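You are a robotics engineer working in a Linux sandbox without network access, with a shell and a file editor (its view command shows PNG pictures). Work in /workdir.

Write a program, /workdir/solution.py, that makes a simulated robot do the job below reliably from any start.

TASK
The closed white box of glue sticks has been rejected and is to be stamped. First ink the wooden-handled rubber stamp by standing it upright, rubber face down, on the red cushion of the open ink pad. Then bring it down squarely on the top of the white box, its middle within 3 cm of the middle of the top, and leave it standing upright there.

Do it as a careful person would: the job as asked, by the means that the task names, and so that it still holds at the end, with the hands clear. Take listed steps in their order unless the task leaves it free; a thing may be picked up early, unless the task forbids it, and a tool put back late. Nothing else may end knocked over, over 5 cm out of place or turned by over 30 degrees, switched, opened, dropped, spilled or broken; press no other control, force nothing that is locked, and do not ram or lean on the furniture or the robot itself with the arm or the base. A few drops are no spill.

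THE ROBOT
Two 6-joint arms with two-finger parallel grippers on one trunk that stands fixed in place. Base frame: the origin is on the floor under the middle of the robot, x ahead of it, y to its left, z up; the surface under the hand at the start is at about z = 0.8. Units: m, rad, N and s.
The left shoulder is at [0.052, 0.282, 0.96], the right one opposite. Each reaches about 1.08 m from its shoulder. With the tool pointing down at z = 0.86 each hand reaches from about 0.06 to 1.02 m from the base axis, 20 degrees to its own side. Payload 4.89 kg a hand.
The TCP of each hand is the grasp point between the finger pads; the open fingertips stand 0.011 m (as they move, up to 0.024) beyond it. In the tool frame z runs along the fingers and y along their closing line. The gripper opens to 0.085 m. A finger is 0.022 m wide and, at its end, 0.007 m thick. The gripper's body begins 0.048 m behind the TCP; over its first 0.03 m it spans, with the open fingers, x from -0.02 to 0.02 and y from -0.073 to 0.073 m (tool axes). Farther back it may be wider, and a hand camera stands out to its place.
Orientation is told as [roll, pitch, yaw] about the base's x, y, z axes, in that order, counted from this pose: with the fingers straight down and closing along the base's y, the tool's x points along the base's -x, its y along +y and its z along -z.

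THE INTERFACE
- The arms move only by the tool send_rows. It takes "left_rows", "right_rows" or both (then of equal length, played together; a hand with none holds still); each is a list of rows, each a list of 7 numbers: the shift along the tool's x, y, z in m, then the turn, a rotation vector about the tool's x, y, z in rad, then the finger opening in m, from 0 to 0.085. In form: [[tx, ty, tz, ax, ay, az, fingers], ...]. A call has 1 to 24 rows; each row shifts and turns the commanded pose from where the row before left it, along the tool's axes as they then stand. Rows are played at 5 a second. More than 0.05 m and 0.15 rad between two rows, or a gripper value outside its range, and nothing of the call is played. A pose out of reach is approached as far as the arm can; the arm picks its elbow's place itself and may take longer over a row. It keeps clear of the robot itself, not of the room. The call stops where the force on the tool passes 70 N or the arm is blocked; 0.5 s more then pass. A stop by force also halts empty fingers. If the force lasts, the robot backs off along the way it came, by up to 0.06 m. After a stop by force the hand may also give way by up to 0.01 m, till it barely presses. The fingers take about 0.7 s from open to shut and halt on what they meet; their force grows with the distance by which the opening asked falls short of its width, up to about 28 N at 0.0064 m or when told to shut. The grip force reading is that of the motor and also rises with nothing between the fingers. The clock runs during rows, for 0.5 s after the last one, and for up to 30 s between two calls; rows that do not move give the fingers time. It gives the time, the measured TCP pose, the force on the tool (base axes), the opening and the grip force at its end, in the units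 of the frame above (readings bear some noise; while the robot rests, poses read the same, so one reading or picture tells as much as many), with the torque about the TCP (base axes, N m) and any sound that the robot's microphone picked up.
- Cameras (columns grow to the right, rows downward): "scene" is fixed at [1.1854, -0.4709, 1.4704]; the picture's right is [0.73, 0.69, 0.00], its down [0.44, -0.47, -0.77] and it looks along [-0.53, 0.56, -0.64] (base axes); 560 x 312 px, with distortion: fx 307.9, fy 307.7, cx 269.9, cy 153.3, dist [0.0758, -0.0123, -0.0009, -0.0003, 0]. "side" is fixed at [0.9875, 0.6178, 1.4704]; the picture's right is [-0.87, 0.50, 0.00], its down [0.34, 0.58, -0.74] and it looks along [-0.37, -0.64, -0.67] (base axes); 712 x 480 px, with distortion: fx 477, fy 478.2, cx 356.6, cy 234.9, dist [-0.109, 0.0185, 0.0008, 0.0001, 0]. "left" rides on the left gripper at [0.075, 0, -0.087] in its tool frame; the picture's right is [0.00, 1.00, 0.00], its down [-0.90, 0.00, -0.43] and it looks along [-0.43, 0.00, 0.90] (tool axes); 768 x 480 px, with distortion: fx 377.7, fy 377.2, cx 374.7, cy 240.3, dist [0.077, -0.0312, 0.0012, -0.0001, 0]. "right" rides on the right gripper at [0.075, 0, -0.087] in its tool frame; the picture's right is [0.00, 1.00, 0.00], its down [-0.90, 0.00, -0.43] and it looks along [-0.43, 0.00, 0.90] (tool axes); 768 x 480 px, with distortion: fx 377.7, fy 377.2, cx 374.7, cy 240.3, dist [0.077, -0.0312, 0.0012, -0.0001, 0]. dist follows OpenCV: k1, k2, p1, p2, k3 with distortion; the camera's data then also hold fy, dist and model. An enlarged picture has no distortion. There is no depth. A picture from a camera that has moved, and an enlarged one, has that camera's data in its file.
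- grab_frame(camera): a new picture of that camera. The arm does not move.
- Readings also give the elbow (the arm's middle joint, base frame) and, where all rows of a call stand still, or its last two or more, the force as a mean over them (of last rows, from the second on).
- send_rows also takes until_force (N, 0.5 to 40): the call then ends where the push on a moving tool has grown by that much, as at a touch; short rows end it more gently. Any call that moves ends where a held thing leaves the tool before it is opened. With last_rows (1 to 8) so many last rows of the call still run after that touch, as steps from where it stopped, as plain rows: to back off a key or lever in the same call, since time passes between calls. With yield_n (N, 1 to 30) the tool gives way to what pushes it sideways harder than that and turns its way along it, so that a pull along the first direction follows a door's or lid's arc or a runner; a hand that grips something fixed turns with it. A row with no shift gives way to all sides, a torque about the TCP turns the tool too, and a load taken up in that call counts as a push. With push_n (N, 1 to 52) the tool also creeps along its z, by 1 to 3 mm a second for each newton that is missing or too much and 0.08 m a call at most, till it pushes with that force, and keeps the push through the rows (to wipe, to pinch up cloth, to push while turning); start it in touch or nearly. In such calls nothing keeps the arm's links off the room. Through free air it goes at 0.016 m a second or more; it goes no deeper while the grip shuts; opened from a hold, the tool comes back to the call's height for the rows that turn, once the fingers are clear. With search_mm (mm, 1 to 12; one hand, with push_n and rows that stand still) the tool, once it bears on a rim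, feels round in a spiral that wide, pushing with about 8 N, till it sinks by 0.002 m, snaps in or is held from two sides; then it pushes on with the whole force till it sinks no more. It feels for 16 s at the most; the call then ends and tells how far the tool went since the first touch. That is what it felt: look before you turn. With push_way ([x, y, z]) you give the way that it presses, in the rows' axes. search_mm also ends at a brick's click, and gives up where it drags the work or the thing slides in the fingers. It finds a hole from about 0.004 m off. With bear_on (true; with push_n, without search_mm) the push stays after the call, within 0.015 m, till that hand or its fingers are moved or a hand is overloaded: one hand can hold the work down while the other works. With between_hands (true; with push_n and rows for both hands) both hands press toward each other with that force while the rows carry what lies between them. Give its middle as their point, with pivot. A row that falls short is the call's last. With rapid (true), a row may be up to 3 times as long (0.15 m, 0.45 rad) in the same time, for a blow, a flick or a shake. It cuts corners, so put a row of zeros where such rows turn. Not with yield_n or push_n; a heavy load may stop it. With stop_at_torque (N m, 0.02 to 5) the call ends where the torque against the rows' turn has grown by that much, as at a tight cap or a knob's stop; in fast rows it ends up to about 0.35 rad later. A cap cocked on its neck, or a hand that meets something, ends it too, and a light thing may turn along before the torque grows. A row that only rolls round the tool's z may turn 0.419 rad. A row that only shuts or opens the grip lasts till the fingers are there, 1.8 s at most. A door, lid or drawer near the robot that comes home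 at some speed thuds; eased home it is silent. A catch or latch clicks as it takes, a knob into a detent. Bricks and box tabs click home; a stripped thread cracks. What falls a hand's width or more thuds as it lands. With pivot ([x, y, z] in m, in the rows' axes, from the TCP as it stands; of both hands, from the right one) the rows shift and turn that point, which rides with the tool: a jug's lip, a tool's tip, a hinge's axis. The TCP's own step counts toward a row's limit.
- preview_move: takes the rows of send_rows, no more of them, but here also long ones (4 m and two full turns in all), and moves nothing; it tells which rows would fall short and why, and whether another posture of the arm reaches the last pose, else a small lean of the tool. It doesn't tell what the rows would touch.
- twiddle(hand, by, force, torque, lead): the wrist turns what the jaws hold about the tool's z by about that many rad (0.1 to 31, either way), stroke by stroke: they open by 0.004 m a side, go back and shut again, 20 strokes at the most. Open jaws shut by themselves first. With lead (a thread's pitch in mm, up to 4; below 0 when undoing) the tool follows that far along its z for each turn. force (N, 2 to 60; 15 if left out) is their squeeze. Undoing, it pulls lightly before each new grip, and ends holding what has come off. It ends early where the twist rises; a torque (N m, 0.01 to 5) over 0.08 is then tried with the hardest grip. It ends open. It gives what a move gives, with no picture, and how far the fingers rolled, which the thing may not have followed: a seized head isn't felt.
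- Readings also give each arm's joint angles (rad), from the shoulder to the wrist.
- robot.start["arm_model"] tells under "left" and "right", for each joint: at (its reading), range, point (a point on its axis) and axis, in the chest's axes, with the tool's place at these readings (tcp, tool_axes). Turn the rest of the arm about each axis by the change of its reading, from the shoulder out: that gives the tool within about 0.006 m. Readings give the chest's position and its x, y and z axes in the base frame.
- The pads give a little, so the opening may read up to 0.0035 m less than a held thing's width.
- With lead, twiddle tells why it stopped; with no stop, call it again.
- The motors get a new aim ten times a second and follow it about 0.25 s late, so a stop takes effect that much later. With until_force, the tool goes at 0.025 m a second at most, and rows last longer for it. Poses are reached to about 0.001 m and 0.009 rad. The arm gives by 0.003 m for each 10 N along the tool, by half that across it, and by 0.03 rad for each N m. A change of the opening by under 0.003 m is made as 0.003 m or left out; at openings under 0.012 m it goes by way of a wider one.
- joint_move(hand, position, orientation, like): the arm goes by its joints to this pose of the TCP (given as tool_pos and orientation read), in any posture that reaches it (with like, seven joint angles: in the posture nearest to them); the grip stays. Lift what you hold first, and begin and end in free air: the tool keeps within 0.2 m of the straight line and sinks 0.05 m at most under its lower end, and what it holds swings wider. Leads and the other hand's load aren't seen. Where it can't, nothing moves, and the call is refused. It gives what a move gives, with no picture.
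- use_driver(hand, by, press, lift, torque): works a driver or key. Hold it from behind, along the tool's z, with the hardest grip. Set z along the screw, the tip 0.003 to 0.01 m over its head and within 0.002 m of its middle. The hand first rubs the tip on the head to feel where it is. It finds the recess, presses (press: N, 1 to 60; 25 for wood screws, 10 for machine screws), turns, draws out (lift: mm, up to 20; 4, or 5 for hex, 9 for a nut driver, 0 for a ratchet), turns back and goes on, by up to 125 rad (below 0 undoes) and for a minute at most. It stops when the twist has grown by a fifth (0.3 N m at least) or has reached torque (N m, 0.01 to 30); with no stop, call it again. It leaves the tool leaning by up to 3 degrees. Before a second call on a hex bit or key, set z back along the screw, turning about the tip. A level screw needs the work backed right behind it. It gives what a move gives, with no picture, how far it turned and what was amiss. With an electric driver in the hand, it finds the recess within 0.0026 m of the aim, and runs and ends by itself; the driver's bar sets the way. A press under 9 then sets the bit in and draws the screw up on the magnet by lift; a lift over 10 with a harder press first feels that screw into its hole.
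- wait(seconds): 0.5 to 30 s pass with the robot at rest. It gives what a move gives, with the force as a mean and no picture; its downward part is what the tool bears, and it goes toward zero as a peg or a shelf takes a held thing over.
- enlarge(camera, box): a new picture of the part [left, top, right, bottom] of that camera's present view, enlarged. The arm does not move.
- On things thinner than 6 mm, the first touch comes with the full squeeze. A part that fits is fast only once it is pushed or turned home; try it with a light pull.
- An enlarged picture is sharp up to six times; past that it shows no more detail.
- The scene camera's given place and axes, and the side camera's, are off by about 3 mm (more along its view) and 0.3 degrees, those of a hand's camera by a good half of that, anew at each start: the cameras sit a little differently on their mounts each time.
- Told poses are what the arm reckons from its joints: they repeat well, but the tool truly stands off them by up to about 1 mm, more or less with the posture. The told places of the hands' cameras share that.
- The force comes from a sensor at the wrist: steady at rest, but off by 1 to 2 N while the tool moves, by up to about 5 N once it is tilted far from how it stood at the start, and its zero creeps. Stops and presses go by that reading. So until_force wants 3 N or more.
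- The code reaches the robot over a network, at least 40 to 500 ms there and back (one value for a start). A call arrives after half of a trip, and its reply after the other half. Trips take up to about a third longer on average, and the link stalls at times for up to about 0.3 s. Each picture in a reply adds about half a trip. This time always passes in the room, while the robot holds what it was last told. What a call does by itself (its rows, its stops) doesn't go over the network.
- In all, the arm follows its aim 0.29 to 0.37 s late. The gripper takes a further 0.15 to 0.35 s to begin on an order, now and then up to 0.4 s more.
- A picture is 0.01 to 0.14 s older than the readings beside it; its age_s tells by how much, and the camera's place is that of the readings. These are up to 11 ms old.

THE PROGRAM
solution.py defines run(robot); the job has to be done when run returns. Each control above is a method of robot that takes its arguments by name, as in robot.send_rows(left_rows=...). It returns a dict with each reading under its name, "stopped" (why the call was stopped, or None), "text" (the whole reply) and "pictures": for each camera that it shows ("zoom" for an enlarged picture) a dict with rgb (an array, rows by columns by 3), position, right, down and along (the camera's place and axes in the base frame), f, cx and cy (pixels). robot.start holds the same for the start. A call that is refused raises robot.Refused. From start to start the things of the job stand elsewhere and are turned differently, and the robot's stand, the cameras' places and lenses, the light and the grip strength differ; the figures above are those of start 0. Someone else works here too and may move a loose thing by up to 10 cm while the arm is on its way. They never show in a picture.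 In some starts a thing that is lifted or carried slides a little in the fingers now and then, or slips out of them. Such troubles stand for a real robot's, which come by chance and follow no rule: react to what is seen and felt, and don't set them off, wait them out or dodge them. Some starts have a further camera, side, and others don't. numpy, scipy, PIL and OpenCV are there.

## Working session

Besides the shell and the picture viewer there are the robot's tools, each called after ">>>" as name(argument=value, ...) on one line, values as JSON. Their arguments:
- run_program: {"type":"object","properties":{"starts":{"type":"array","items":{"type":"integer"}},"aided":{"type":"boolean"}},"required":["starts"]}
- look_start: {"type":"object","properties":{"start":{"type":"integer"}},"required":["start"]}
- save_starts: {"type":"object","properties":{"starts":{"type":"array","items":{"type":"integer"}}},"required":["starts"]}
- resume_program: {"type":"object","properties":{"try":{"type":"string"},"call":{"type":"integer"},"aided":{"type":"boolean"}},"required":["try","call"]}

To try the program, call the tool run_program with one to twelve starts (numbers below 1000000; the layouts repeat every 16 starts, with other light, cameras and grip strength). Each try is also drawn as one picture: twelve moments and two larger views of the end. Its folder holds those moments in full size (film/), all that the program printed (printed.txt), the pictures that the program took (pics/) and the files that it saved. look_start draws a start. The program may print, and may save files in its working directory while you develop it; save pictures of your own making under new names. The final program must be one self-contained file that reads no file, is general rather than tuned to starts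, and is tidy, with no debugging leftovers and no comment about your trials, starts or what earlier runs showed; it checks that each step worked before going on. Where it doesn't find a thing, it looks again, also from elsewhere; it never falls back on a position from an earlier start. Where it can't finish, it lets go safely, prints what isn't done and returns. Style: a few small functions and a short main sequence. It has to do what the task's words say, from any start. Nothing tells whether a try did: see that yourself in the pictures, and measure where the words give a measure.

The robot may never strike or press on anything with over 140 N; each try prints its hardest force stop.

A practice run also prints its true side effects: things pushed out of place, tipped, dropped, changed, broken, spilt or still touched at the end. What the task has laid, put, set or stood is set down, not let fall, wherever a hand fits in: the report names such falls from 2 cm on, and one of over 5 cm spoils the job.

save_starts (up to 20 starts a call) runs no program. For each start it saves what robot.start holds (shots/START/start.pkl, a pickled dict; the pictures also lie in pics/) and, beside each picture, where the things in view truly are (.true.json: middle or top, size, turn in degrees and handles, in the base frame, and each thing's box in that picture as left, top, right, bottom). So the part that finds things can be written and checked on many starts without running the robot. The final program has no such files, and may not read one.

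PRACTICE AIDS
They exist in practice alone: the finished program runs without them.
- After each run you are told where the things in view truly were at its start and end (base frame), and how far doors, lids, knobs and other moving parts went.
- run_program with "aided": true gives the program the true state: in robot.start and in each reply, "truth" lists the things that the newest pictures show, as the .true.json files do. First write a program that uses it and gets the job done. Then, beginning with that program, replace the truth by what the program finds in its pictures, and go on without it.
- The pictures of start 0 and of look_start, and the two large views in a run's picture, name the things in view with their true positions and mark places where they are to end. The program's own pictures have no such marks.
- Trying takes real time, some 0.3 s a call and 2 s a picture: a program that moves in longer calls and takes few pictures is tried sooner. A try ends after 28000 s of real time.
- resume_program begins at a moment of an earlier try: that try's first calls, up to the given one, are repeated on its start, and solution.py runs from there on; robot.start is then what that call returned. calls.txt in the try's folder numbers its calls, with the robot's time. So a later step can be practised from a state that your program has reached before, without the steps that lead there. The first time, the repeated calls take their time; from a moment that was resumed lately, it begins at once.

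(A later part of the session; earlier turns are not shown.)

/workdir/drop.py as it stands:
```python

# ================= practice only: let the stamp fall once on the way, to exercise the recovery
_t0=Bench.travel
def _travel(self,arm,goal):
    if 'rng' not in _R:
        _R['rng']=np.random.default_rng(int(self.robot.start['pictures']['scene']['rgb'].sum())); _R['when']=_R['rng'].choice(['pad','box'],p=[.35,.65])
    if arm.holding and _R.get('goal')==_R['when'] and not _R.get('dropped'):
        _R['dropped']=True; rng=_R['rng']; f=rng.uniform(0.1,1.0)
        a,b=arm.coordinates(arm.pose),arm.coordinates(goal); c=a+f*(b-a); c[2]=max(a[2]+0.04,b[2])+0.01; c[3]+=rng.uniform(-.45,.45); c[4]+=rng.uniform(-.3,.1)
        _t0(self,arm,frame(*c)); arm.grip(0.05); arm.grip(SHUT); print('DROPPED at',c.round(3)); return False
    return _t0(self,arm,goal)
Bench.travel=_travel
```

```bash
cd /workdir && sed -i 's/^PINCHED = .*/PINCHED = (3, 3, 1, 8, 6, 4)/' core.py && cat core.py hooks.py drop.py > solution.py; python -c "import solution"; cat > sm2.sh <<'E'
#!/bin/bash
for r in "$@"; do echo "== $r"; grep 'PLAN\|False\|HELD\*\|left the tool\|stamp None\|DROPPED\|one:\|blocked\|70 N' $r/dev.txt | cut -c1-${W:-200}; done
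E
chmod +x sm2.sh
```

```text
(no output)
```

>>> run_program(starts=[1700,1701,1702,1703,1704,1705,1706,1707,1708,1709,1710,1711], aided=true)

```text
start 1700: the program ran to its end; ended at 88 s after 53 calls; force stops 0; side effects: despatch stamp tipped; despatch stamp was dropped, not set down; rubber stamp was let fall 10 cm into its place; picture: runs/011_start1700/film.png
truly, at the start (base frame, m): rubber stamp middle [1.05, 0.133, 0.839], turned -90.0 degrees; despatch pad top [0.888, 0.096, 0.814], turned -62.0 degrees; inner box middle [0.969, -0.173, 0.83], turned 150.0 degrees
truly, at the end (base frame, m): rubber stamp middle [1.111, 0.016, 0.816], turned 136.0 degrees; despatch pad top [0.888, 0.096, 0.814], turned -62.0 degrees; inner box middle [0.969, -0.173, 0.83], turned 150.0 degrees; glue stick middle [0.882, 0.43, 0.852], turned 66.0 degrees; glue stick middle [0.89, 0.375, 0.852], turned 66.0 degrees; glue stick middle [0.844, 0.54, 0.852], turned 75.0 degrees; inner box middle [0.87, -0.45, 0.83], turned -91.0 degrees
truly, parts that move: boxing table second drawer slides from 0 (shut) to 330 (open) mm: -0 at the start, -0 to -0 on the way, -0 at the end
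Not done: stamping the box (no hand can bring the stamp to the box).

start 1701: the program ran to its end; ended at 375 s after 217 calls; force stops 0; side effects: none; picture: runs/011_start1701/film.png
truly, at the start (base frame, m): rubber stamp middle [0.68, 0.107, 0.839], turned -90.0 degrees; despatch pad top [0.67, -0.101, 0.814], turned 10.0 degrees; inner box middle [0.832, -0.151, 0.83], turned 17.0 degrees; ink pad middle [0.663, -0.065, 0.808], turned 10.0 degrees; inner box middle [0.77, -0.45, 0.83], turned -91.0 degrees; glue stick middle [0.79, 0.375, 0.852], turned 66.0 degrees; glue stick middle [0.782, 0.43, 0.852], turned 66.0 degrees; boxing table second drawer middle [0.78, 0.05, 0.691], slid to -0.0 (shut 0.0, open 0.33)
truly, at the end (base frame, m): rubber stamp middle [0.831, -0.154, 0.899], turned -163.0 degrees; despatch pad top [0.669, -0.099, 0.814], turned 10.0 degrees; inner box middle [0.832, -0.151, 0.83], turned 17.0 degrees; glue stick middle [0.79, 0.375, 0.852], turned 66.0 degrees; glue stick middle [0.782, 0.43, 0.852], turned 66.0 degrees; glue stick middle [0.799, 0.485, 0.852], turned 27.0 degrees; glue stick middle [0.744, 0.54, 0.852], turned 75.0 degrees; inner box middle [0.77, -0.45, 0.83], turned -91.0 degrees; glue stick middle [0.758, 0.595, 0.852], turned 75.0 degrees
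truly, parts that move: boxing table second drawer slides from 0 (shut) to 330 (open) mm: -0 at the start, -0 to -0 on the way, -0 at the end
Done: the stamp is inked and stands on the white box.

start 1702: the program ran to its end; ended at 114 s after 81 calls; force stops 0; side effects: none; picture: runs/011_start1702/film.png
truly, at the start (base frame, m): rubber stamp middle [1.026, 0.164, 0.839], turned -90.0 degrees; despatch pad top [0.873, 0.07, 0.814], turned -131.0 degrees; inner box middle [0.951, -0.172, 0.83], turned -157.0 degrees; inner box middle [0.82, -0.5, 0.83], turned -91.0 degrees; glue stick middle [0.84, 0.325, 0.852], turned 66.0 degrees
truly, at the end (base frame, m): rubber stamp middle [0.95, -0.171, 0.899], turned -157.0 degrees; despatch pad top [0.873, 0.07, 0.814], turned -131.0 degrees; inner box middle [0.951, -0.172, 0.83], turned -157.0 degrees; glue stick middle [0.832, 0.38, 0.852], turned 66.0 degrees; glue stick middle [0.794, 0.49, 0.852], turned 75.0 degrees; glue stick middle [0.84, 0.325, 0.852], turned 66.0 degrees; glue stick middle [0.849, 0.435, 0.852], turned 27.0 degrees; glue stick middle [0.808, 0.545, 0.852], turned 75.0 degrees; inner box middle [0.82, -0.5, 0.83], turned -91.0 degrees
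truly, parts that move: boxing table second drawer slides from 0 (shut) to 330 (open) mm: -0 at the start, -0 to -0 on the way, -0 at the end
Done: the stamp is inked and stands on the white box.

start 1703: the program ran to its end; ended at 123 s after 80 calls; force stops 0; side effects: none; picture: runs/011_start1703/film.png
truly, at the start (base frame, m): rubber stamp middle [0.761, 0.13, 0.839], turned -90.0 degrees; despatch pad top [0.829, -0.013, 0.814], turned 72.0 degrees; inner box middle [0.993, -0.112, 0.83], turned 3.0 degrees; glue stick middle [0.84, 0.375, 0.852], turned 66.0 degrees; glue stick middle [0.832, 0.43, 0.852], turned 66.0 degrees; glue stick middle [0.849, 0.485, 0.852], turned 27.0 degrees; glue stick middle [0.794, 0.54, 0.852], turned 75.0 degrees; ink pad middle [0.795, -0.002, 0.808], turned 72.0 degrees; glue stick middle [0.808, 0.595, 0.852], turned 75.0 degrees
truly, at the end (base frame, m): rubber stamp middle [0.989, -0.111, 0.899], turned -87.0 degrees; despatch pad top [0.83, -0.013, 0.814], turned 72.0 degrees; inner box middle [0.993, -0.112, 0.83], turned 3.0 degrees; glue stick middle [0.832, 0.43, 0.852], turned 66.0 degrees; glue stick middle [0.84, 0.375, 0.852], turned 66.0 degrees; glue stick middle [0.794, 0.54, 0.852], turned 75.0 degrees; glue stick middle [0.849, 0.485, 0.852], turned 27.0 degrees; inner box middle [0.82, -0.45, 0.83], turned -91.0 degrees; glue stick middle [0.808, 0.595, 0.852], turned 75.0 degrees
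truly, parts that move: boxing table second drawer slides from 0 (shut) to 330 (open) mm: -0 at the start, -0 to -0 on the way, -0 at the end
Done: the stamp is inked and stands on the white box.

start 1704: the program ran to its end; ended at 146 s after 81 calls; force stops 0; side effects: none; picture: runs/011_start1704/film.png
truly, at the start (base frame, m): rubber stamp middle [0.956, 0.242, 0.839], turned -90.0 degrees; despatch pad top [0.737, 0.126, 0.814], turned 41.0 degrees; inner box middle [1.002, -0.156, 0.83], turned 39.0 degrees; glue stick middle [0.84, 0.375, 0.852], turned 66.0 degrees; glue stick middle [0.832, 0.43, 0.852], turned 66.0 degrees; ink pad middle [0.713, 0.153, 0.808], turned 41.0 degrees; glue stick middle [0.794, 0.54, 0.852], turned 75.0 degrees; glue stick middle [0.848, 0.485, 0.852], turned 27.0 degrees
truly, at the end (base frame, m): rubber stamp middle [1.001, -0.157, 0.899], turned -140.0 degrees; despatch pad top [0.737, 0.126, 0.814], turned 41.0 degrees; inner box middle [1.002, -0.156, 0.83], turned 39.0 degrees; glue stick middle [0.832, 0.43, 0.852], turned 66.0 degrees; glue stick middle [0.84, 0.375, 0.852], turned 66.0 degrees; glue stick middle [0.794, 0.54, 0.852], turned 75.0 degrees; glue stick middle [0.848, 0.485, 0.852], turned 27.0 degrees; inner box middle [0.82, -0.45, 0.83], turned -91.0 degrees
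truly, parts that move: boxing table second drawer slides from 0 (shut) to 330 (open) mm: -0 at the start, -0 to -0 on the way, -0 at the end
Done: the stamp is inked and stands on the white box.

start 1705: the program ran to its end; ended at 116 s after 81 calls; force stops 0; side effects: none; picture: runs/011_start1705/film.png
truly, at the start (base frame, m): rubber stamp middle [1.028, 0.173, 0.839], turned -90.0 degrees; despatch pad top [0.816, 0.137, 0.814], turned -94.0 degrees; inner box middle [0.921, -0.124, 0.83], turned 170.0 degrees; glue stick middle [0.89, 0.425, 0.852], turned 66.0 degrees; glue stick middle [0.882, 0.48, 0.852], turned 66.0 degrees; glue stick middle [0.844, 0.59, 0.852], turned 75.0 degrees; glue stick middle [0.898, 0.535, 0.852], turned 27.0 degrees; ink pad middle [0.852, 0.134, 0.808], turned -94.0 degrees
truly, at the end (base frame, m): rubber stamp middle [0.916, -0.126, 0.899], turned -101.0 degrees; despatch pad top [0.816, 0.137, 0.814], turned -94.0 degrees; inner box middle [0.921, -0.124, 0.83], turned 170.0 degrees; glue stick middle [0.89, 0.425, 0.852], turned 66.0 degrees; glue stick middle [0.882, 0.48, 0.852], turned 66.0 degrees; inner box middle [0.87, -0.4, 0.83], turned -91.0 degrees
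truly, parts that move: boxing table second drawer slides from 0 (shut) to 330 (open) mm: -0 at the start, -0 to -0 on the way, -0 at the end
Done: the stamp is inked and stands on the white box.

start 1706: the program ran to its end; ended at 271 s after 142 calls; force stops 0; side effects: none; picture: runs/011_start1706/film.png
truly, at the start (base frame, m): rubber stamp middle [1.088, 0.215, 0.839], turned -90.0 degrees; despatch pad top [0.956, 0.022, 0.814], turned -65.0 degrees; inner box middle [0.987, -0.141, 0.83], turned -161.0 degrees
truly, at the end (base frame, m): rubber stamp middle [0.973, -0.136, 0.899], turned 46.0 degrees; despatch pad top [0.956, 0.024, 0.814], turned -64.0 degrees; inner box middle [0.987, -0.141, 0.83], turned -161.0 degrees; glue stick middle [0.882, 0.43, 0.852], turned 66.0 degrees; glue stick middle [0.89, 0.375, 0.852], turned 66.0 degrees; glue stick middle [0.844, 0.54, 0.852], turned 75.0 degrees
truly, parts that move: boxing table second drawer slides from 0 (shut) to 330 (open) mm: -0 at the start, -0 to -0 on the way, -0 at the end
Done: the stamp is inked and stands on the white box.

start 1707: the program ran to its end; ended at 155 s after 100 calls; force stops 0; side effects: none; picture: runs/011_start1707/film.png
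truly, at the start (base frame, m): rubber stamp middle [0.75, 0.296, 0.839], turned -90.0 degrees; despatch pad top [0.685, 0.116, 0.814], turned -27.0 degrees; inner box middle [0.929, -0.076, 0.83], turned -168.0 degrees; glue stick middle [0.79, 0.425, 0.852], turned 66.0 degrees; inner box middle [0.77, -0.4, 0.83], turned -91.0 degrees; glue stick middle [0.782, 0.48, 0.852], turned 66.0 degrees; ink pad middle [0.701, 0.148, 0.808], turned -27.0 degrees; glue stick middle [0.799, 0.535, 0.852], turned 27.0 degrees; glue stick middle [0.744, 0.59, 0.852], turned 75.0 degrees; glue stick middle [0.758, 0.645, 0.852], turned 75.0 degrees
truly, at the end (base frame, m): rubber stamp middle [0.926, -0.074, 0.899], turned -76.0 degrees; despatch pad top [0.685, 0.116, 0.814], turned -27.0 degrees; inner box middle [0.929, -0.076, 0.83], turned -168.0 degrees; glue stick middle [0.79, 0.425, 0.852], turned 66.0 degrees; glue stick middle [0.782, 0.48, 0.852], turned 66.0 degrees; inner box middle [0.77, -0.4, 0.83], turned -91.0 degrees; glue stick middle [0.799, 0.535, 0.852], turned 27.0 degrees; glue stick middle [0.744, 0.59, 0.852], turned 75.0 degrees; inner box middle [0.77, -0.57, 0.83], turned -89.0 degrees
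truly, parts that move: boxing table second drawer slides from 0 (shut) to 330 (open) mm: -0 at the start, -0 to -0 on the way, -0 at the end
Done: the stamp is inked and stands on the white box.

start 1708: the program ran to its end; ended at 125 s after 81 calls; force stops 0; side effects: despatch stamp tipped; despatch stamp was dropped, not set down; rubber stamp was let fall 8 cm into its place; picture: runs/011_start1708/film.png
truly, at the start (base frame, m): rubber stamp middle [0.897, 0.213, 0.839], turned -90.0 degrees; despatch pad top [1.091, 0.181, 0.814], turned 107.0 degrees; inner box middle [0.958, -0.147, 0.83], turned -86.0 degrees; glue stick middle [0.89, 0.375, 0.852], turned 66.0 degrees; glue stick middle [0.882, 0.43, 0.852], turned 66.0 degrees
truly, at the end (base frame, m): rubber stamp middle [1.043, 0.229, 0.819], turned 141.0 degrees; despatch pad top [1.097, 0.177, 0.814], turned 106.0 degrees; inner box middle [0.958, -0.147, 0.83], turned -86.0 degrees; glue stick middle [0.882, 0.43, 0.852], turned 66.0 degrees; glue stick middle [0.89, 0.375, 0.852], turned 66.0 degrees; glue stick middle [0.844, 0.54, 0.852], turned 75.0 degrees; inner box middle [0.87, -0.45, 0.83], turned -91.0 degrees
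truly, parts that move: boxing table second drawer slides from 0 (shut) to 330 (open) mm: -0 at the start, -0 to -0 on the way, -0 at the end
Not done: stamping the box (no hand can bring the stamp to the box).

start 1709: the program ran to its end; ended at 137 s after 83 calls; force stops 0; side effects: none; picture: runs/011_start1709/film.png
truly, at the start (base frame, m): rubber stamp middle [0.951, 0.25, 0.839], turned -90.0 degrees; despatch pad top [0.788, 0.228, 0.814], turned -164.0 degrees; inner box middle [0.915, -0.127, 0.83], turned 22.0 degrees; glue stick middle [0.79, 0.425, 0.852], turned 66.0 degrees; glue stick middle [0.782, 0.48, 0.852], turned 66.0 degrees; glue stick middle [0.799, 0.535, 0.852], turned 27.0 degrees; ink pad middle [0.798, 0.193, 0.808], turned -164.0 degrees; glue stick middle [0.744, 0.59, 0.852], turned 75.0 degrees; inner box middle [0.77, -0.4, 0.83], turned -91.0 degrees; glue stick middle [0.758, 0.645, 0.852], turned 75.0 degrees
truly, at the end (base frame, m): rubber stamp middle [0.918, -0.126, 0.899], turned -160.0 degrees; despatch pad top [0.788, 0.228, 0.814], turned -164.0 degrees; inner box middle [0.915, -0.127, 0.83], turned 22.0 degrees; glue stick middle [0.79, 0.425, 0.852], turned 66.0 degrees; glue stick middle [0.782, 0.48, 0.852], turned 66.0 degrees; inner box middle [0.77, -0.4, 0.83], turned -91.0 degrees; glue stick middle [0.799, 0.535, 0.852], turned 27.0 degrees; glue stick middle [0.744, 0.59, 0.852], turned 75.0 degrees; inner box middle [0.77, -0.57, 0.83], turned -89.0 degrees
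truly, parts that move: boxing table second drawer slides from 0 (shut) to 330 (open) mm: -0 at the start, -0 to -0 on the way, -0 at the end
Done: the stamp is inked and stands on the white box.

start 1710: the program ran to its end; ended at 150 s after 82 calls; force stops 0; side effects: none; picture: runs/011_start1710/film.png
truly, at the start (base frame, m): rubber stamp middle [0.943, 0.245, 0.839], turned -90.0 degrees; despatch pad top [0.809, 0.18, 0.814], turned 140.0 degrees; inner box middle [1.003, 0.036, 0.83], turned -75.0 degrees; glue stick middle [0.882, 0.43, 0.852], turned 66.0 degrees; glue stick middle [0.89, 0.375, 0.852], turned 66.0 degrees; glue stick middle [0.844, 0.54, 0.852], turned 75.0 degrees; ink pad middle [0.786, 0.152, 0.808], turned 140.0 degrees; glue stick middle [0.899, 0.485, 0.852], turned 27.0 degrees; glue stick middle [0.858, 0.595, 0.852], turned 75.0 degrees
truly, at the end (base frame, m): rubber stamp middle [1.005, 0.034, 0.899], turned 15.0 degrees; despatch pad top [0.809, 0.18, 0.814], turned 140.0 degrees; inner box middle [1.003, 0.036, 0.83], turned -75.0 degrees; glue stick middle [0.882, 0.43, 0.852], turned 66.0 degrees; glue stick middle [0.89, 0.375, 0.852], turned 66.0 degrees; glue stick middle [0.844, 0.54, 0.852], turned 75.0 degrees; glue stick middle [0.899, 0.485, 0.852], turned 27.0 degrees; inner box middle [0.87, -0.45, 0.83], turned -91.0 degrees
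truly, parts that move: boxing table second drawer slides from 0 (shut) to 330 (open) mm: -0 at the start, -0 to -0 on the way, -0 at the end
Done: the stamp is inked and stands on the white box.

start 1711: the program ran to its end; ended at 268 s after 163 calls; force stops 0; side effects: none; picture: runs/011_start1711/film.png
truly, at the start (base frame, m): rubber stamp middle [0.741, 0.086, 0.839], turned -90.0 degrees; despatch pad top [0.964, -0.022, 0.814], turned 3.0 degrees; inner box middle [0.89, -0.199, 0.83], turned 164.0 degrees; glue stick middle [0.84, 0.325, 0.852], turned 66.0 degrees; glue stick middle [0.832, 0.38, 0.852], turned 66.0 degrees
truly, at the end (base frame, m): rubber stamp middle [0.891, -0.199, 0.899], turned -15.0 degrees; despatch pad top [0.965, -0.022, 0.814], turned 3.0 degrees; inner box middle [0.89, -0.199, 0.83], turned 164.0 degrees; glue stick middle [0.832, 0.38, 0.852], turned 66.0 degrees; glue stick middle [0.794, 0.49, 0.852], turned 75.0 degrees; glue stick middle [0.84, 0.325, 0.852], turned 66.0 degrees; glue stick middle [0.849, 0.435, 0.852], turned 27.0 degrees; glue stick middle [0.808, 0.545, 0.852], turned 75.0 degrees; inner box middle [0.82, -0.5, 0.83], turned -91.0 degrees
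truly, parts that move: boxing table second drawer slides from 0 (shut) to 330 (open) mm: -0 at the start, -0 to -0 on the way, -0 at the end
Done: the stamp is inked and stands on the white box.
```

```bash
cd /workdir && W=175 ./sm2.sh runs/011*  | sed 's/PLAN //; s/ 0\.   / 0 /g'
```

```text
== runs/011_start1700
pad stage 0 left hold 0.031 cost 2.14 pick [ 1.049  0.132  0.856 -0.    -0.698 -0.262] put [ 0.886  0.095  0.87  -0.    -0.698  0.215] slack [0.029 0.145] room [0.041 0.0
box stage 0 right hold 0.031 cost 0.83 pick [ 0.887  0.096  0.87   0  -0.436  0.785] put [ 0.968 -0.172  0.916 -0.    -0.436 -0.147] slack [0.039 0.059] room [0.041 0.
DROPPED at [ 0.938 -0.072  0.956  0.33  -0.443  0.192]
STEP put False
STEP put False
STEP put False
Not done: stamping the box (no hand can bring the stamp to the box).
== runs/011_start1701
pad stage 0 left hold 0.031 cost 0.11 pick [0.679 0.109 0.856 0  0  0 ] put [ 0.666 -0.098  0.87   0   0  -1.356] slack [0.221 0.114] room [0.041 0.041] 0.
DROPPED at [ 0.668 -0.075  0.91   0.171 -0.292 -1.26 ]
STEP put False
STEP put False
STEP put False
pad stage 0 right hold 0.031 cost 6.90 pick [ 0.683 -0.176  0.829  0  -0.611  1.721] put [ 0.664 -0.084  0.88  -0.     0.96   1.763] slack [0.272 0.133] room [-0.     
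  #38 t=74.1 r n=18  pos [0.6778, -0.154, 0.8891] ori [0.002, -0.225, 1.733] F [-0.3, -0.2, -1.0] w 0.0000 el 1.59 j6 -1.61 stopped in row 10 (right hand): the held thing left
STEP put False
STEP put False
STEP put False
pad stage 0 right hold 0.031 cost 6.93 pick [ 0.67  -0.177  0.829 -0.    -0.611  1.696] put [ 0.665 -0.083  0.88   0   0.96   1.753] slack [0.289 0.129] room [-0.     
  #56 t=106.8 r n=18  pos [0.6687, -0.1429, 0.9023] ori [-0.014, -0.022, 1.704] F [0.4, 0.1, -0.5] w 0.0000 el 1.56 j6 -1.49 stopped in row 13 (right hand): the held thing lef
STEP put False
STEP put False
STEP put False
pad stage 2 left hold 0.061 cost 5.59 pick [ 0.685 -0.112  0.83   0   0  -0.973] put [ 0.758  0.045  0.83   0   0  -1.497] slack [0.098 0.127] room [0.001 0.0
STEP take False
pad stage 2 right hold 0.061 cost 5.63 pick [ 0.685 -0.111  0.83   0   0   2.143] put [0.781 0.034 0.83  0  0  0.573] slack [0.222 0.067] room [0.001 0.015] 0
   g20 HELD* (0.7877 0.0375 0.8608 yaw -57.9 tilt 111.6) m=0.86 (0.65) ERR [-0.6 -0.7  8.5] mm yaw 2.1 truetilt 108 | prior ERR [ 0.4 -1.9  8.2] mm yaw 2.9 truetilt 108
STEP put False
pad stage 0 right hold 0.031 cost 7.53 pick [ 0.747 -0.046  0.829  0  -0.524  1.097] put [ 0.663 -0.083  0.879  0   1.047  1.765] slack [0.238 0.123] room [-0.002  
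STEP put False
STEP put False
   g36 HELD* (0.7705 0.0942 0.8338 yaw -22.5 tilt 81.7) m=0.80 (0.66) ERR [2.1 8.4 4.4] mm yaw 5.5 truetilt 60 | prior ERR [ 4.3  6.7 10.8] mm yaw 1.0 truetilt 60
   g38 HELD* (0.7747 0.0891 0.8206 yaw -26.5 tilt 92.1) m=0.94 (0.79) ERR [1.3 4.2 3.1] mm yaw 5.5 truetilt 90 | prior ERR [ 2.1  7.2 -1.7] mm yaw 5.4 truetilt 90
pad stage 0 right hold 0.031 cost 3.53 pick [ 0.742  0.03   0.829  0  -0.611  1.006] put [ 0.663 -0.084  0.88  -0.     0.96   1.77 ] slack [0.226 0.134] room [0.014 0.
   g43 HELD* (0.6655 -0.0930 0.8481 yaw 12.6 tilt 1.1) m=0.95 (0.92) ERR [ 0.3  2.2 -0.9] mm yaw 1.6 truetilt 1 | prior ERR [ 0.2  0.2 -4.9] mm yaw 0.2 truetilt 1
box stage 0 right hold 0.031 cost 0.02 pick [ 0.665 -0.099  0.87   0   0   0.262] put [ 0.831 -0.15   0.916  0   0   0.384] slack [0.225 0.084] room [0.041 0.
   g50 HELD* (0.8365 -0.1565 0.8972 yaw 21.5 tilt 0.9) m=0.91 (0.83) ERR [-0.7 -0.9  7.2] mm yaw 0.5 truetilt 0 | prior ERR [1.1 0.4 0. ] mm yaw 1.6 truetilt 0
Done: the stamp is inked and stands on the white box.
== runs/011_start1702
pad stage 0 left hold 0.031 cost 1.23 pick [ 1.027  0.165  0.856 -0.    -0.524 -0.262] put [ 0.873  0.071  0.87   0  -0.524 -0.987] slack [0.034 0.13 ] room [0.041 0.0
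DROPPED at [ 0.971  0.129  0.91  -0.236 -0.578 -0.548]
STEP put False
STEP put False
STEP put False
pad stage 0 left hold 0.031 cost 0.40 pick [ 0.961  0.126  0.856  0  -0.262 -0.262] put [ 0.873  0.071  0.87   0  -0.262 -0.556] slack [0.032 0.092] room [0.03  0.0
box stage 0 right hold 0.031 cost 0.50 pick [ 0.874  0.07   0.87   0  -0.349  0.524] put [ 0.953 -0.17   0.916  0  -0.349  0.103] slack [0.048 0.061] room [0.041 0.
Done: the stamp is inked and stands on the white box.
== runs/011_start1703
pad stage 0 left hold 0.031 cost 0.17 pick [ 0.76   0.129  0.856  0  -0.087 -0.785] put [ 0.827 -0.013  0.87  -0.    -0.087 -1.135] slack [0.177 0.05 ] room [0.027 0.0
DROPPED at [ 0.822 -0.003  0.91   0.379 -0.044 -1.085]
STEP put False
STEP put False
STEP put False
pad stage 0 right hold 0.031 cost 0.04 pick [ 0.834 -0.005  0.87   0  -0.087  0.262] put [ 0.827 -0.014  0.87   0  -0.087  0.393] slack [0.057 0.067] room [0.041 0.
   g9 HELD* (0.8284 -0.0171 0.8430 yaw 73.1 tilt 1.0) m=0.94 (0.82) ERR [ 3.  -1.7 -1. ] mm yaw 1.1 truetilt 0 | prior ERR [ 1.1  1.8 -0.3] mm yaw 0.5 truetilt 0
box stage 0 right hold 0.031 cost 1.16 pick [ 0.825 -0.015  0.87  -0.    -0.524  0 ] put [ 0.994 -0.113  0.916 -0.    -0.524  0.414] slack [0.152 0.044] room [0.041 0.
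   g16 HELD* (0.9959 -0.1167 0.8900 yaw 92.8 tilt 1.5) m=0.88 (0.75) ERR [ 3.7 -1.7 -0. ] mm yaw 0.8 truetilt 2 | prior ERR [ 2.6  1.9 -0.3] mm yaw 2.0 truetilt 2
Done: the stamp is inked and stands on the white box.
== runs/011_start1704
pad stage 0 left hold 0.031 cost 0.19 pick [ 0.954  0.241  0.856  0  -0.175  0 ] put [ 0.735  0.125  0.87   0  -0.175 -0.822] slack [0.047 0.215] room [0.041 0.0
DROPPED at [ 0.911  0.218  0.91  -0.439 -0.15  -0.161]
STEP put False
STEP put False
STEP put False
pad stage 0 left hold 0.031 cost 0.07 pick [ 0.912  0.214  0.856  0  -0.087  0.262] put [ 0.734  0.124  0.87  -0.    -0.087 -0.254] slack [0.058 0.198] room [0.041 0.0
   g9 HELD* (0.7353 0.1242 0.8402 yaw 43.7 tilt 1.3) m=0.94 (0.89) ERR [-1.4  0.7 -3.8] mm yaw 0.7 truetilt 0 | prior ERR [-2.7  0.8 -0.6] mm yaw -0.8 truetilt 0
box stage 0 right hold 0.031 cost 1.13 pick [ 0.735  0.122  0.87   0  -0.524  0.524] put [ 1.002 -0.157  0.916  0  -0.524  0.479] slack [0.166 0.047] room [0.041 0.
Done: the stamp is inked and stands on the white box.
== runs/011_start1705
pad stage 0 left hold 0.031 cost 1.14 pick [ 1.026  0.173  0.856 -0.    -0.524 -0.262] put [ 0.815  0.137  0.87  -0.    -0.524 -0.296] slack [0.036 0.228] room [0.041 0.0
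   g5 HELD* (0.8163 0.1363 0.8425 yaw 81.8 tilt 1.4) m=0.93 (0.91) ERR [ 0.9 -0.5 -1.5] mm yaw 0.8 truetilt 0 | prior ERR [-0.7 -0.1 -0. ] mm yaw 3.4 truetilt 0
box stage 0 right hold 0.031 cost 0.31 pick [ 0.814  0.135  0.87   0  -0.262  0.524] put [ 0.921 -0.124  0.916  0  -0.262  0.509] slack [0.041 0.057] room [0.041 0.
DROPPED at [ 0.905 -0.082  0.957 -0.393 -0.229  0.494]
STEP put False
STEP put False
STEP put False
box stage 0 right hold 0.031 cost 0.28 pick [ 0.906 -0.092  0.916 -0.    -0.262  0.262] put [ 0.921 -0.125  0.916 -0.    -0.262  0.245] slack [0.061 0.059] room [0.041 0.
Done: the stamp is inked and stands on the white box.
== runs/011_start1706
pad stage 0 left hold 0.031 cost 3.19 pick [ 1.09   0.215  0.856  0  -0.698 -0.262] put [ 0.956  0.023  0.87   0  -0.698  0.173] slack [0.009 0.052] room [0.03  0.0
   g5 HELD* (0.9570 0.0290 0.8431 yaw 111.0 tilt 3.5) m=0.89 (0.70) ERR [ 1.4  1.6 -0.9] mm yaw -1.0 truetilt 5 | prior ERR [ 1.  -2.3 -0.7] mm yaw 1.2 truetilt 5
box stage 0 right hold 0.031 cost 1.20 pick [ 0.957  0.02   0.87   0  -0.524  0.524] put [ 0.988 -0.143  0.916  0  -0.524  0.412] slack [0.033 0.058] room [0.041 0.
DROPPED at [ 0.965 -0.011  0.957 -0.019 -0.697  0.515]
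STEP put False
STEP put False
STEP put False
box stage 2 left hold 0.061 cost 5.13 pick [ 1.01   0.082  0.844 -0.    -0.698  0.441] put [ 0.748  0.046  0.843 -0.    -0.698 -1.13 ] slack [0.007 0.257] room [0.016 0.0
STEP take False
box stage 2 left hold 0.061 cost 5.15 pick [ 1.01   0.083  0.844  0   0.698 -2.728] put [ 0.748  0.047  0.843 -0.     0.698  1.984] slack [0.011 0.254] room [0.016 0.0
STEP take False
box stage 2 left hold 0.016 cost 6.78 pick [ 1.018  0.093  0.866 -0.    -0.785 -1.146] put [ 0.753  0.044  0.865 -0.    -0.785 -0.099] slack [0.013 0.27 ] room [0.037 0.0
  #102 t=184.8 l n=14  pos [0.7531, 0.0433, 0.898] ori [0.002, -0.785, -0.033] F [-0.7, 2.9, -1.5] w 0.0000 el 1.65 j6 0.27 stopped in row 13 (left hand): the held thing left 
STEP put False
box stage 0 left hold 0.031 cost 5.24 pick [0.87  0.157 0.829 0  0.524 2.567] put [ 0.965 -0.129  0.925  0  -1.047 -0.705] slack [0.182 0.028] room [0.014 0.051] 0.
   g28 HELD* (0.9775 -0.1395 0.8875 yaw 52.7 tilt 1.9) m=0.95 (0.89) ERR [ 1.2 -1.2  0.5] mm yaw 2.7 truetilt 4 | prior ERR [-1.2  0.3  1.7] mm yaw -0.3 truetilt 4
Done: the stamp is inked and stands on the white box.
== runs/011_start1707
pad stage 0 left hold 0.031 cost 0.13 pick [ 0.751  0.297  0.856  0   0  -0.524] put [0.685 0.119 0.87  0  0  0.537] slack [0.212 0.217] room [0.037 0.041] 0.
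  #17 t=28.5 l n=13  pos [0.733, 0.2506, 0.9028] ori [0.002, 0.002, -0.243] F [0.3, 0.5, 0.8] w 0.0000 el 1.46 j6 -0.19 stopped in row 8 (left hand): the held thing left the t
STEP put False
STEP put False
STEP put False
pad stage 0 left hold 0.031 cost 0.10 pick [ 0.741  0.257  0.856  0   0  -0.262] put [0.685 0.119 0.87  0  0  0.533] slack [0.214 0.217] room [0.028 0.041] 0.
   g9 HELD* (0.6863 0.1174 0.8464 yaw -27.2 tilt 3.4) m=0.95 (0.92) ERR [-0.9  0.1  0.4] mm yaw 0.8 truetilt 4 | prior ERR [-0.9  0.9 -1.4] mm yaw -0.7 truetilt 4
box stage 0 right hold 0.031 cost 0.55 pick [ 0.686  0.12   0.87   0  -0.349  1.047] put [ 0.929 -0.072  0.916  0  -0.349  0.113] slack [0.166 0.05 ] room [0.041 0.
DROPPED at [ 0.917 -0.062  0.956  0.125 -0.559  0.23 ]
STEP put False
STEP put False
STEP put False
box stage 0 right hold 0.031 cost 0.52 pick [ 0.912 -0.056  0.916  0  -0.349  0.524] put [ 0.93  -0.071  0.916  0  -0.349  0.163] slack [0.062 0.05 ] room [0.041 0.
Done: the stamp is inked and stands on the white box.
== runs/011_start1708
pad stage 0 left hold 0.031 cost 4.43 pick [ 0.897  0.212  0.856 -0.    -0.785 -0.785] put [ 1.081  0.183  0.87  -0.    -0.785 -0.433] slack [0.192 0.02 ] room [0.029 0.0
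   g5 HELD* (1.0804 0.1793 0.8418 yaw 109.8 tilt 2.4) m=0.88 (0.77) ERR [ 1.8 -2.1 -1.3] mm yaw 0.8 truetilt 4 | prior ERR [ 1.4  0.3 -0.3] mm yaw 1.7 truetilt 4
box stage 0 left hold 0.031 cost 4.95 pick [ 1.079  0.184  0.87   0  -0.873  0 ] put [ 0.949 -0.138  0.916  0  -0.873 -0.583] slack [0.026 0.027] room [0.02  0.0
STEP take False
box stage 0 left hold 0.031 cost 7.02 pick [ 1.08   0.183  0.87  -0.    -0.785 -0.524] put [ 0.95  -0.139  0.916  0  -0.785 -0.612] slack [0.017 0.017] room [0.01  0.0
  #58 t=88.6 l n=13  pos [1.0692, 0.1519, 0.9395] ori [-0.313, -0.843, -0.52] F [1.6, -0.7, 0.9] w 0.0000 el 0.02 j6 -0.45 stopped in row 10 (left hand): the held thing left t
DROPPED at [ 1.066  0.14   0.956 -0.448 -0.871 -0.52 ]
STEP put False
STEP put False
STEP put False
box stage 2 left hold 0.016 cost 10.93 pick [ 1.04   0.196  0.829  0  -0.611 -0.653] put [ 0.805 -0.047  0.829  0  -0.611 -0.129] slack [0.034 0.157] room [-0.004  
STEP take False
Not done: stamping the box (no hand can bring the stamp to the box).
== runs/011_start1709
pad stage 0 left hold 0.031 cost 0.25 pick [ 0.953  0.252  0.856 -0.    -0.175  0 ] put [ 0.788  0.229  0.87   0  -0.175 -1.309] slack [0.05 0.18] room [0.041 0.041
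box stage 0 right hold 0.031 cost 0.82 pick [ 0.789  0.227  0.87  -0.    -0.436  0.524] put [ 0.916 -0.126  0.916 -0.    -0.436  0.682] slack [0.039 0.098] room [0.041 0.
DROPPED at [ 0.912 -0.114  0.957  0.375 -0.637  0.712]
STEP put False
STEP put False
STEP put False
box stage 0 right hold 0.031 cost 0.29 pick [ 0.911 -0.1    0.916 -0.    -0.262  0.262] put [ 0.916 -0.126  0.916 -0.    -0.262  0.105] slack [0.059 0.062] room [0.041 0.
   g16 HELD* (0.9134 -0.1250 0.8948 yaw 16.3 tilt 2.2) m=0.94 (0.86) ERR [-3.   0.4  4.8] mm yaw 1.3 truetilt 1 | prior ERR [1.3 0.  0. ] mm yaw 6.8 truetilt 1
Done: the stamp is inked and stands on the white box.
== runs/011_start1710
pad stage 0 left hold 0.031 cost 0.22 pick [ 0.945  0.243  0.856  0  -0.175 -0.262] put [ 0.808  0.179  0.87   0  -0.175  0.61 ] slack [0.057 0.153] room [0.033 0.0
box stage 0 left hold 0.031 cost 2.18 pick [ 0.808  0.178  0.87   0  -0.698 -1.309] put [ 1.005  0.036  0.916  0  -0.698 -0.379] slack [0.209 0.036] room [0.041 0.0
DROPPED at [ 0.992  0.044  0.956 -0.308 -0.903 -0.368]
STEP put False
STEP put False
STEP put False
box stage 0 left hold 0.031 cost 2.08 pick [ 0.995  0.033  0.916 -0.    -0.698 -0.524] put [ 1.005  0.035  0.916  0  -0.698 -0.318] slack [0.044 0.036] room [0.041 0.0
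Done: the stamp is inked and stands on the white box.
== runs/011_start1711
pad stage 0 right hold 0.031 cost 1.25 pick [ 0.741  0.083  0.856 -0.    -0.524  1.833] put [ 0.962 -0.022  0.87   0  -0.524  0.275] slack [0.11  0.044] room [0.041 0.
   g5 HELD* (0.9597 -0.0227 0.8453 yaw 0.9 tilt 1.7) m=0.90 (0.87) ERR [-1.3 -1.3  0.3] mm yaw 0.9 truetilt 1 | prior ERR [-0. -0. -1.] mm yaw 2.5 truetilt 1
   g6 HELD* (0.9601 -0.0192 0.8295 yaw 3.1 tilt 2.9) m=0.89 (0.83) ERR [-0.5 -1.5  0.4] mm yaw 0.1 truetilt 5 | prior ERR [-0.  -2.9  0.2] mm yaw 0.1 truetilt 5
box stage 0 right hold 0.031 cost 0.98 pick [ 0.962 -0.019  0.87   0  -0.436  0.524] put [ 0.891 -0.2    0.916 -0.    -0.436  0.237] slack [0.028 0.149] room [0.041 0.
DROPPED at [ 0.903 -0.167  0.957  0.314 -0.731  0.247]
STEP put False
STEP put False
STEP put False
box stage 2 right hold 0.061 cost 1.95 pick [ 0.884 -0.015  0.846  0  -0.175  1.05 ] put [ 0.747 -0.002  0.845  0  -0.175  1.05 ] slack [0.034 0.15 ] room [0.017 0.
STEP take False
box stage 2 right hold 0.061 cost 2.16 pick [ 0.887 -0.016  0.846  0   0.262 -2.029] put [0.758 0.006 0.845 0  0.262 1.637] slack [0.047 0.067] room [0.017 0.03 ] 0
STEP take False
box stage 2 left hold 0.016 cost 3.41 pick [ 0.886 -0.004  0.868  0  -0.262 -0.537] put [ 0.75  -0.033  0.867  0  -0.262 -0.537] slack [0.049 0.153] room [0.039 0.0
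   g24 HELD* (0.7469 -0.0411 0.8610 yaw -100.7 tilt 95.1) m=0.91 (0.53) ERR [ 1.2 -0.8 -2.5] mm yaw -31.7 truetilt 90 | prior ERR [ -1.6 -10.3  -8.6] mm yaw -52.2 truetilt 90
box stage 0 left hold 0.031 cost 4.66 pick [0.77  0.008 0.827 0  0.873 1.163] put [ 0.878 -0.197  0.923  0  -1.007 -0.281] slack [0.101 0.046] room [0.013 0.049] 0.
  #128 t=210.7 l n=19  pos [0.7811, -0.0034, 0.8943] ori [-0.007, 0.76, 1.077] F [0.8, 0.4, -1.0] w 0.0000 el 0.81 j6 1.15 stopped in row 9 (left hand): the held thing left th
STEP put False
STEP put False
STEP put False
box stage 0 right hold 0.031 cost 0.07 pick [ 0.744 -0.02   0.856  0  -0.087  0.524] put [ 0.891 -0.2    0.916  0  -0.087 -0.126] slack [0.145 0.063] room [0.041 0.
Done: the stamp is inked and stands on the white box.
```

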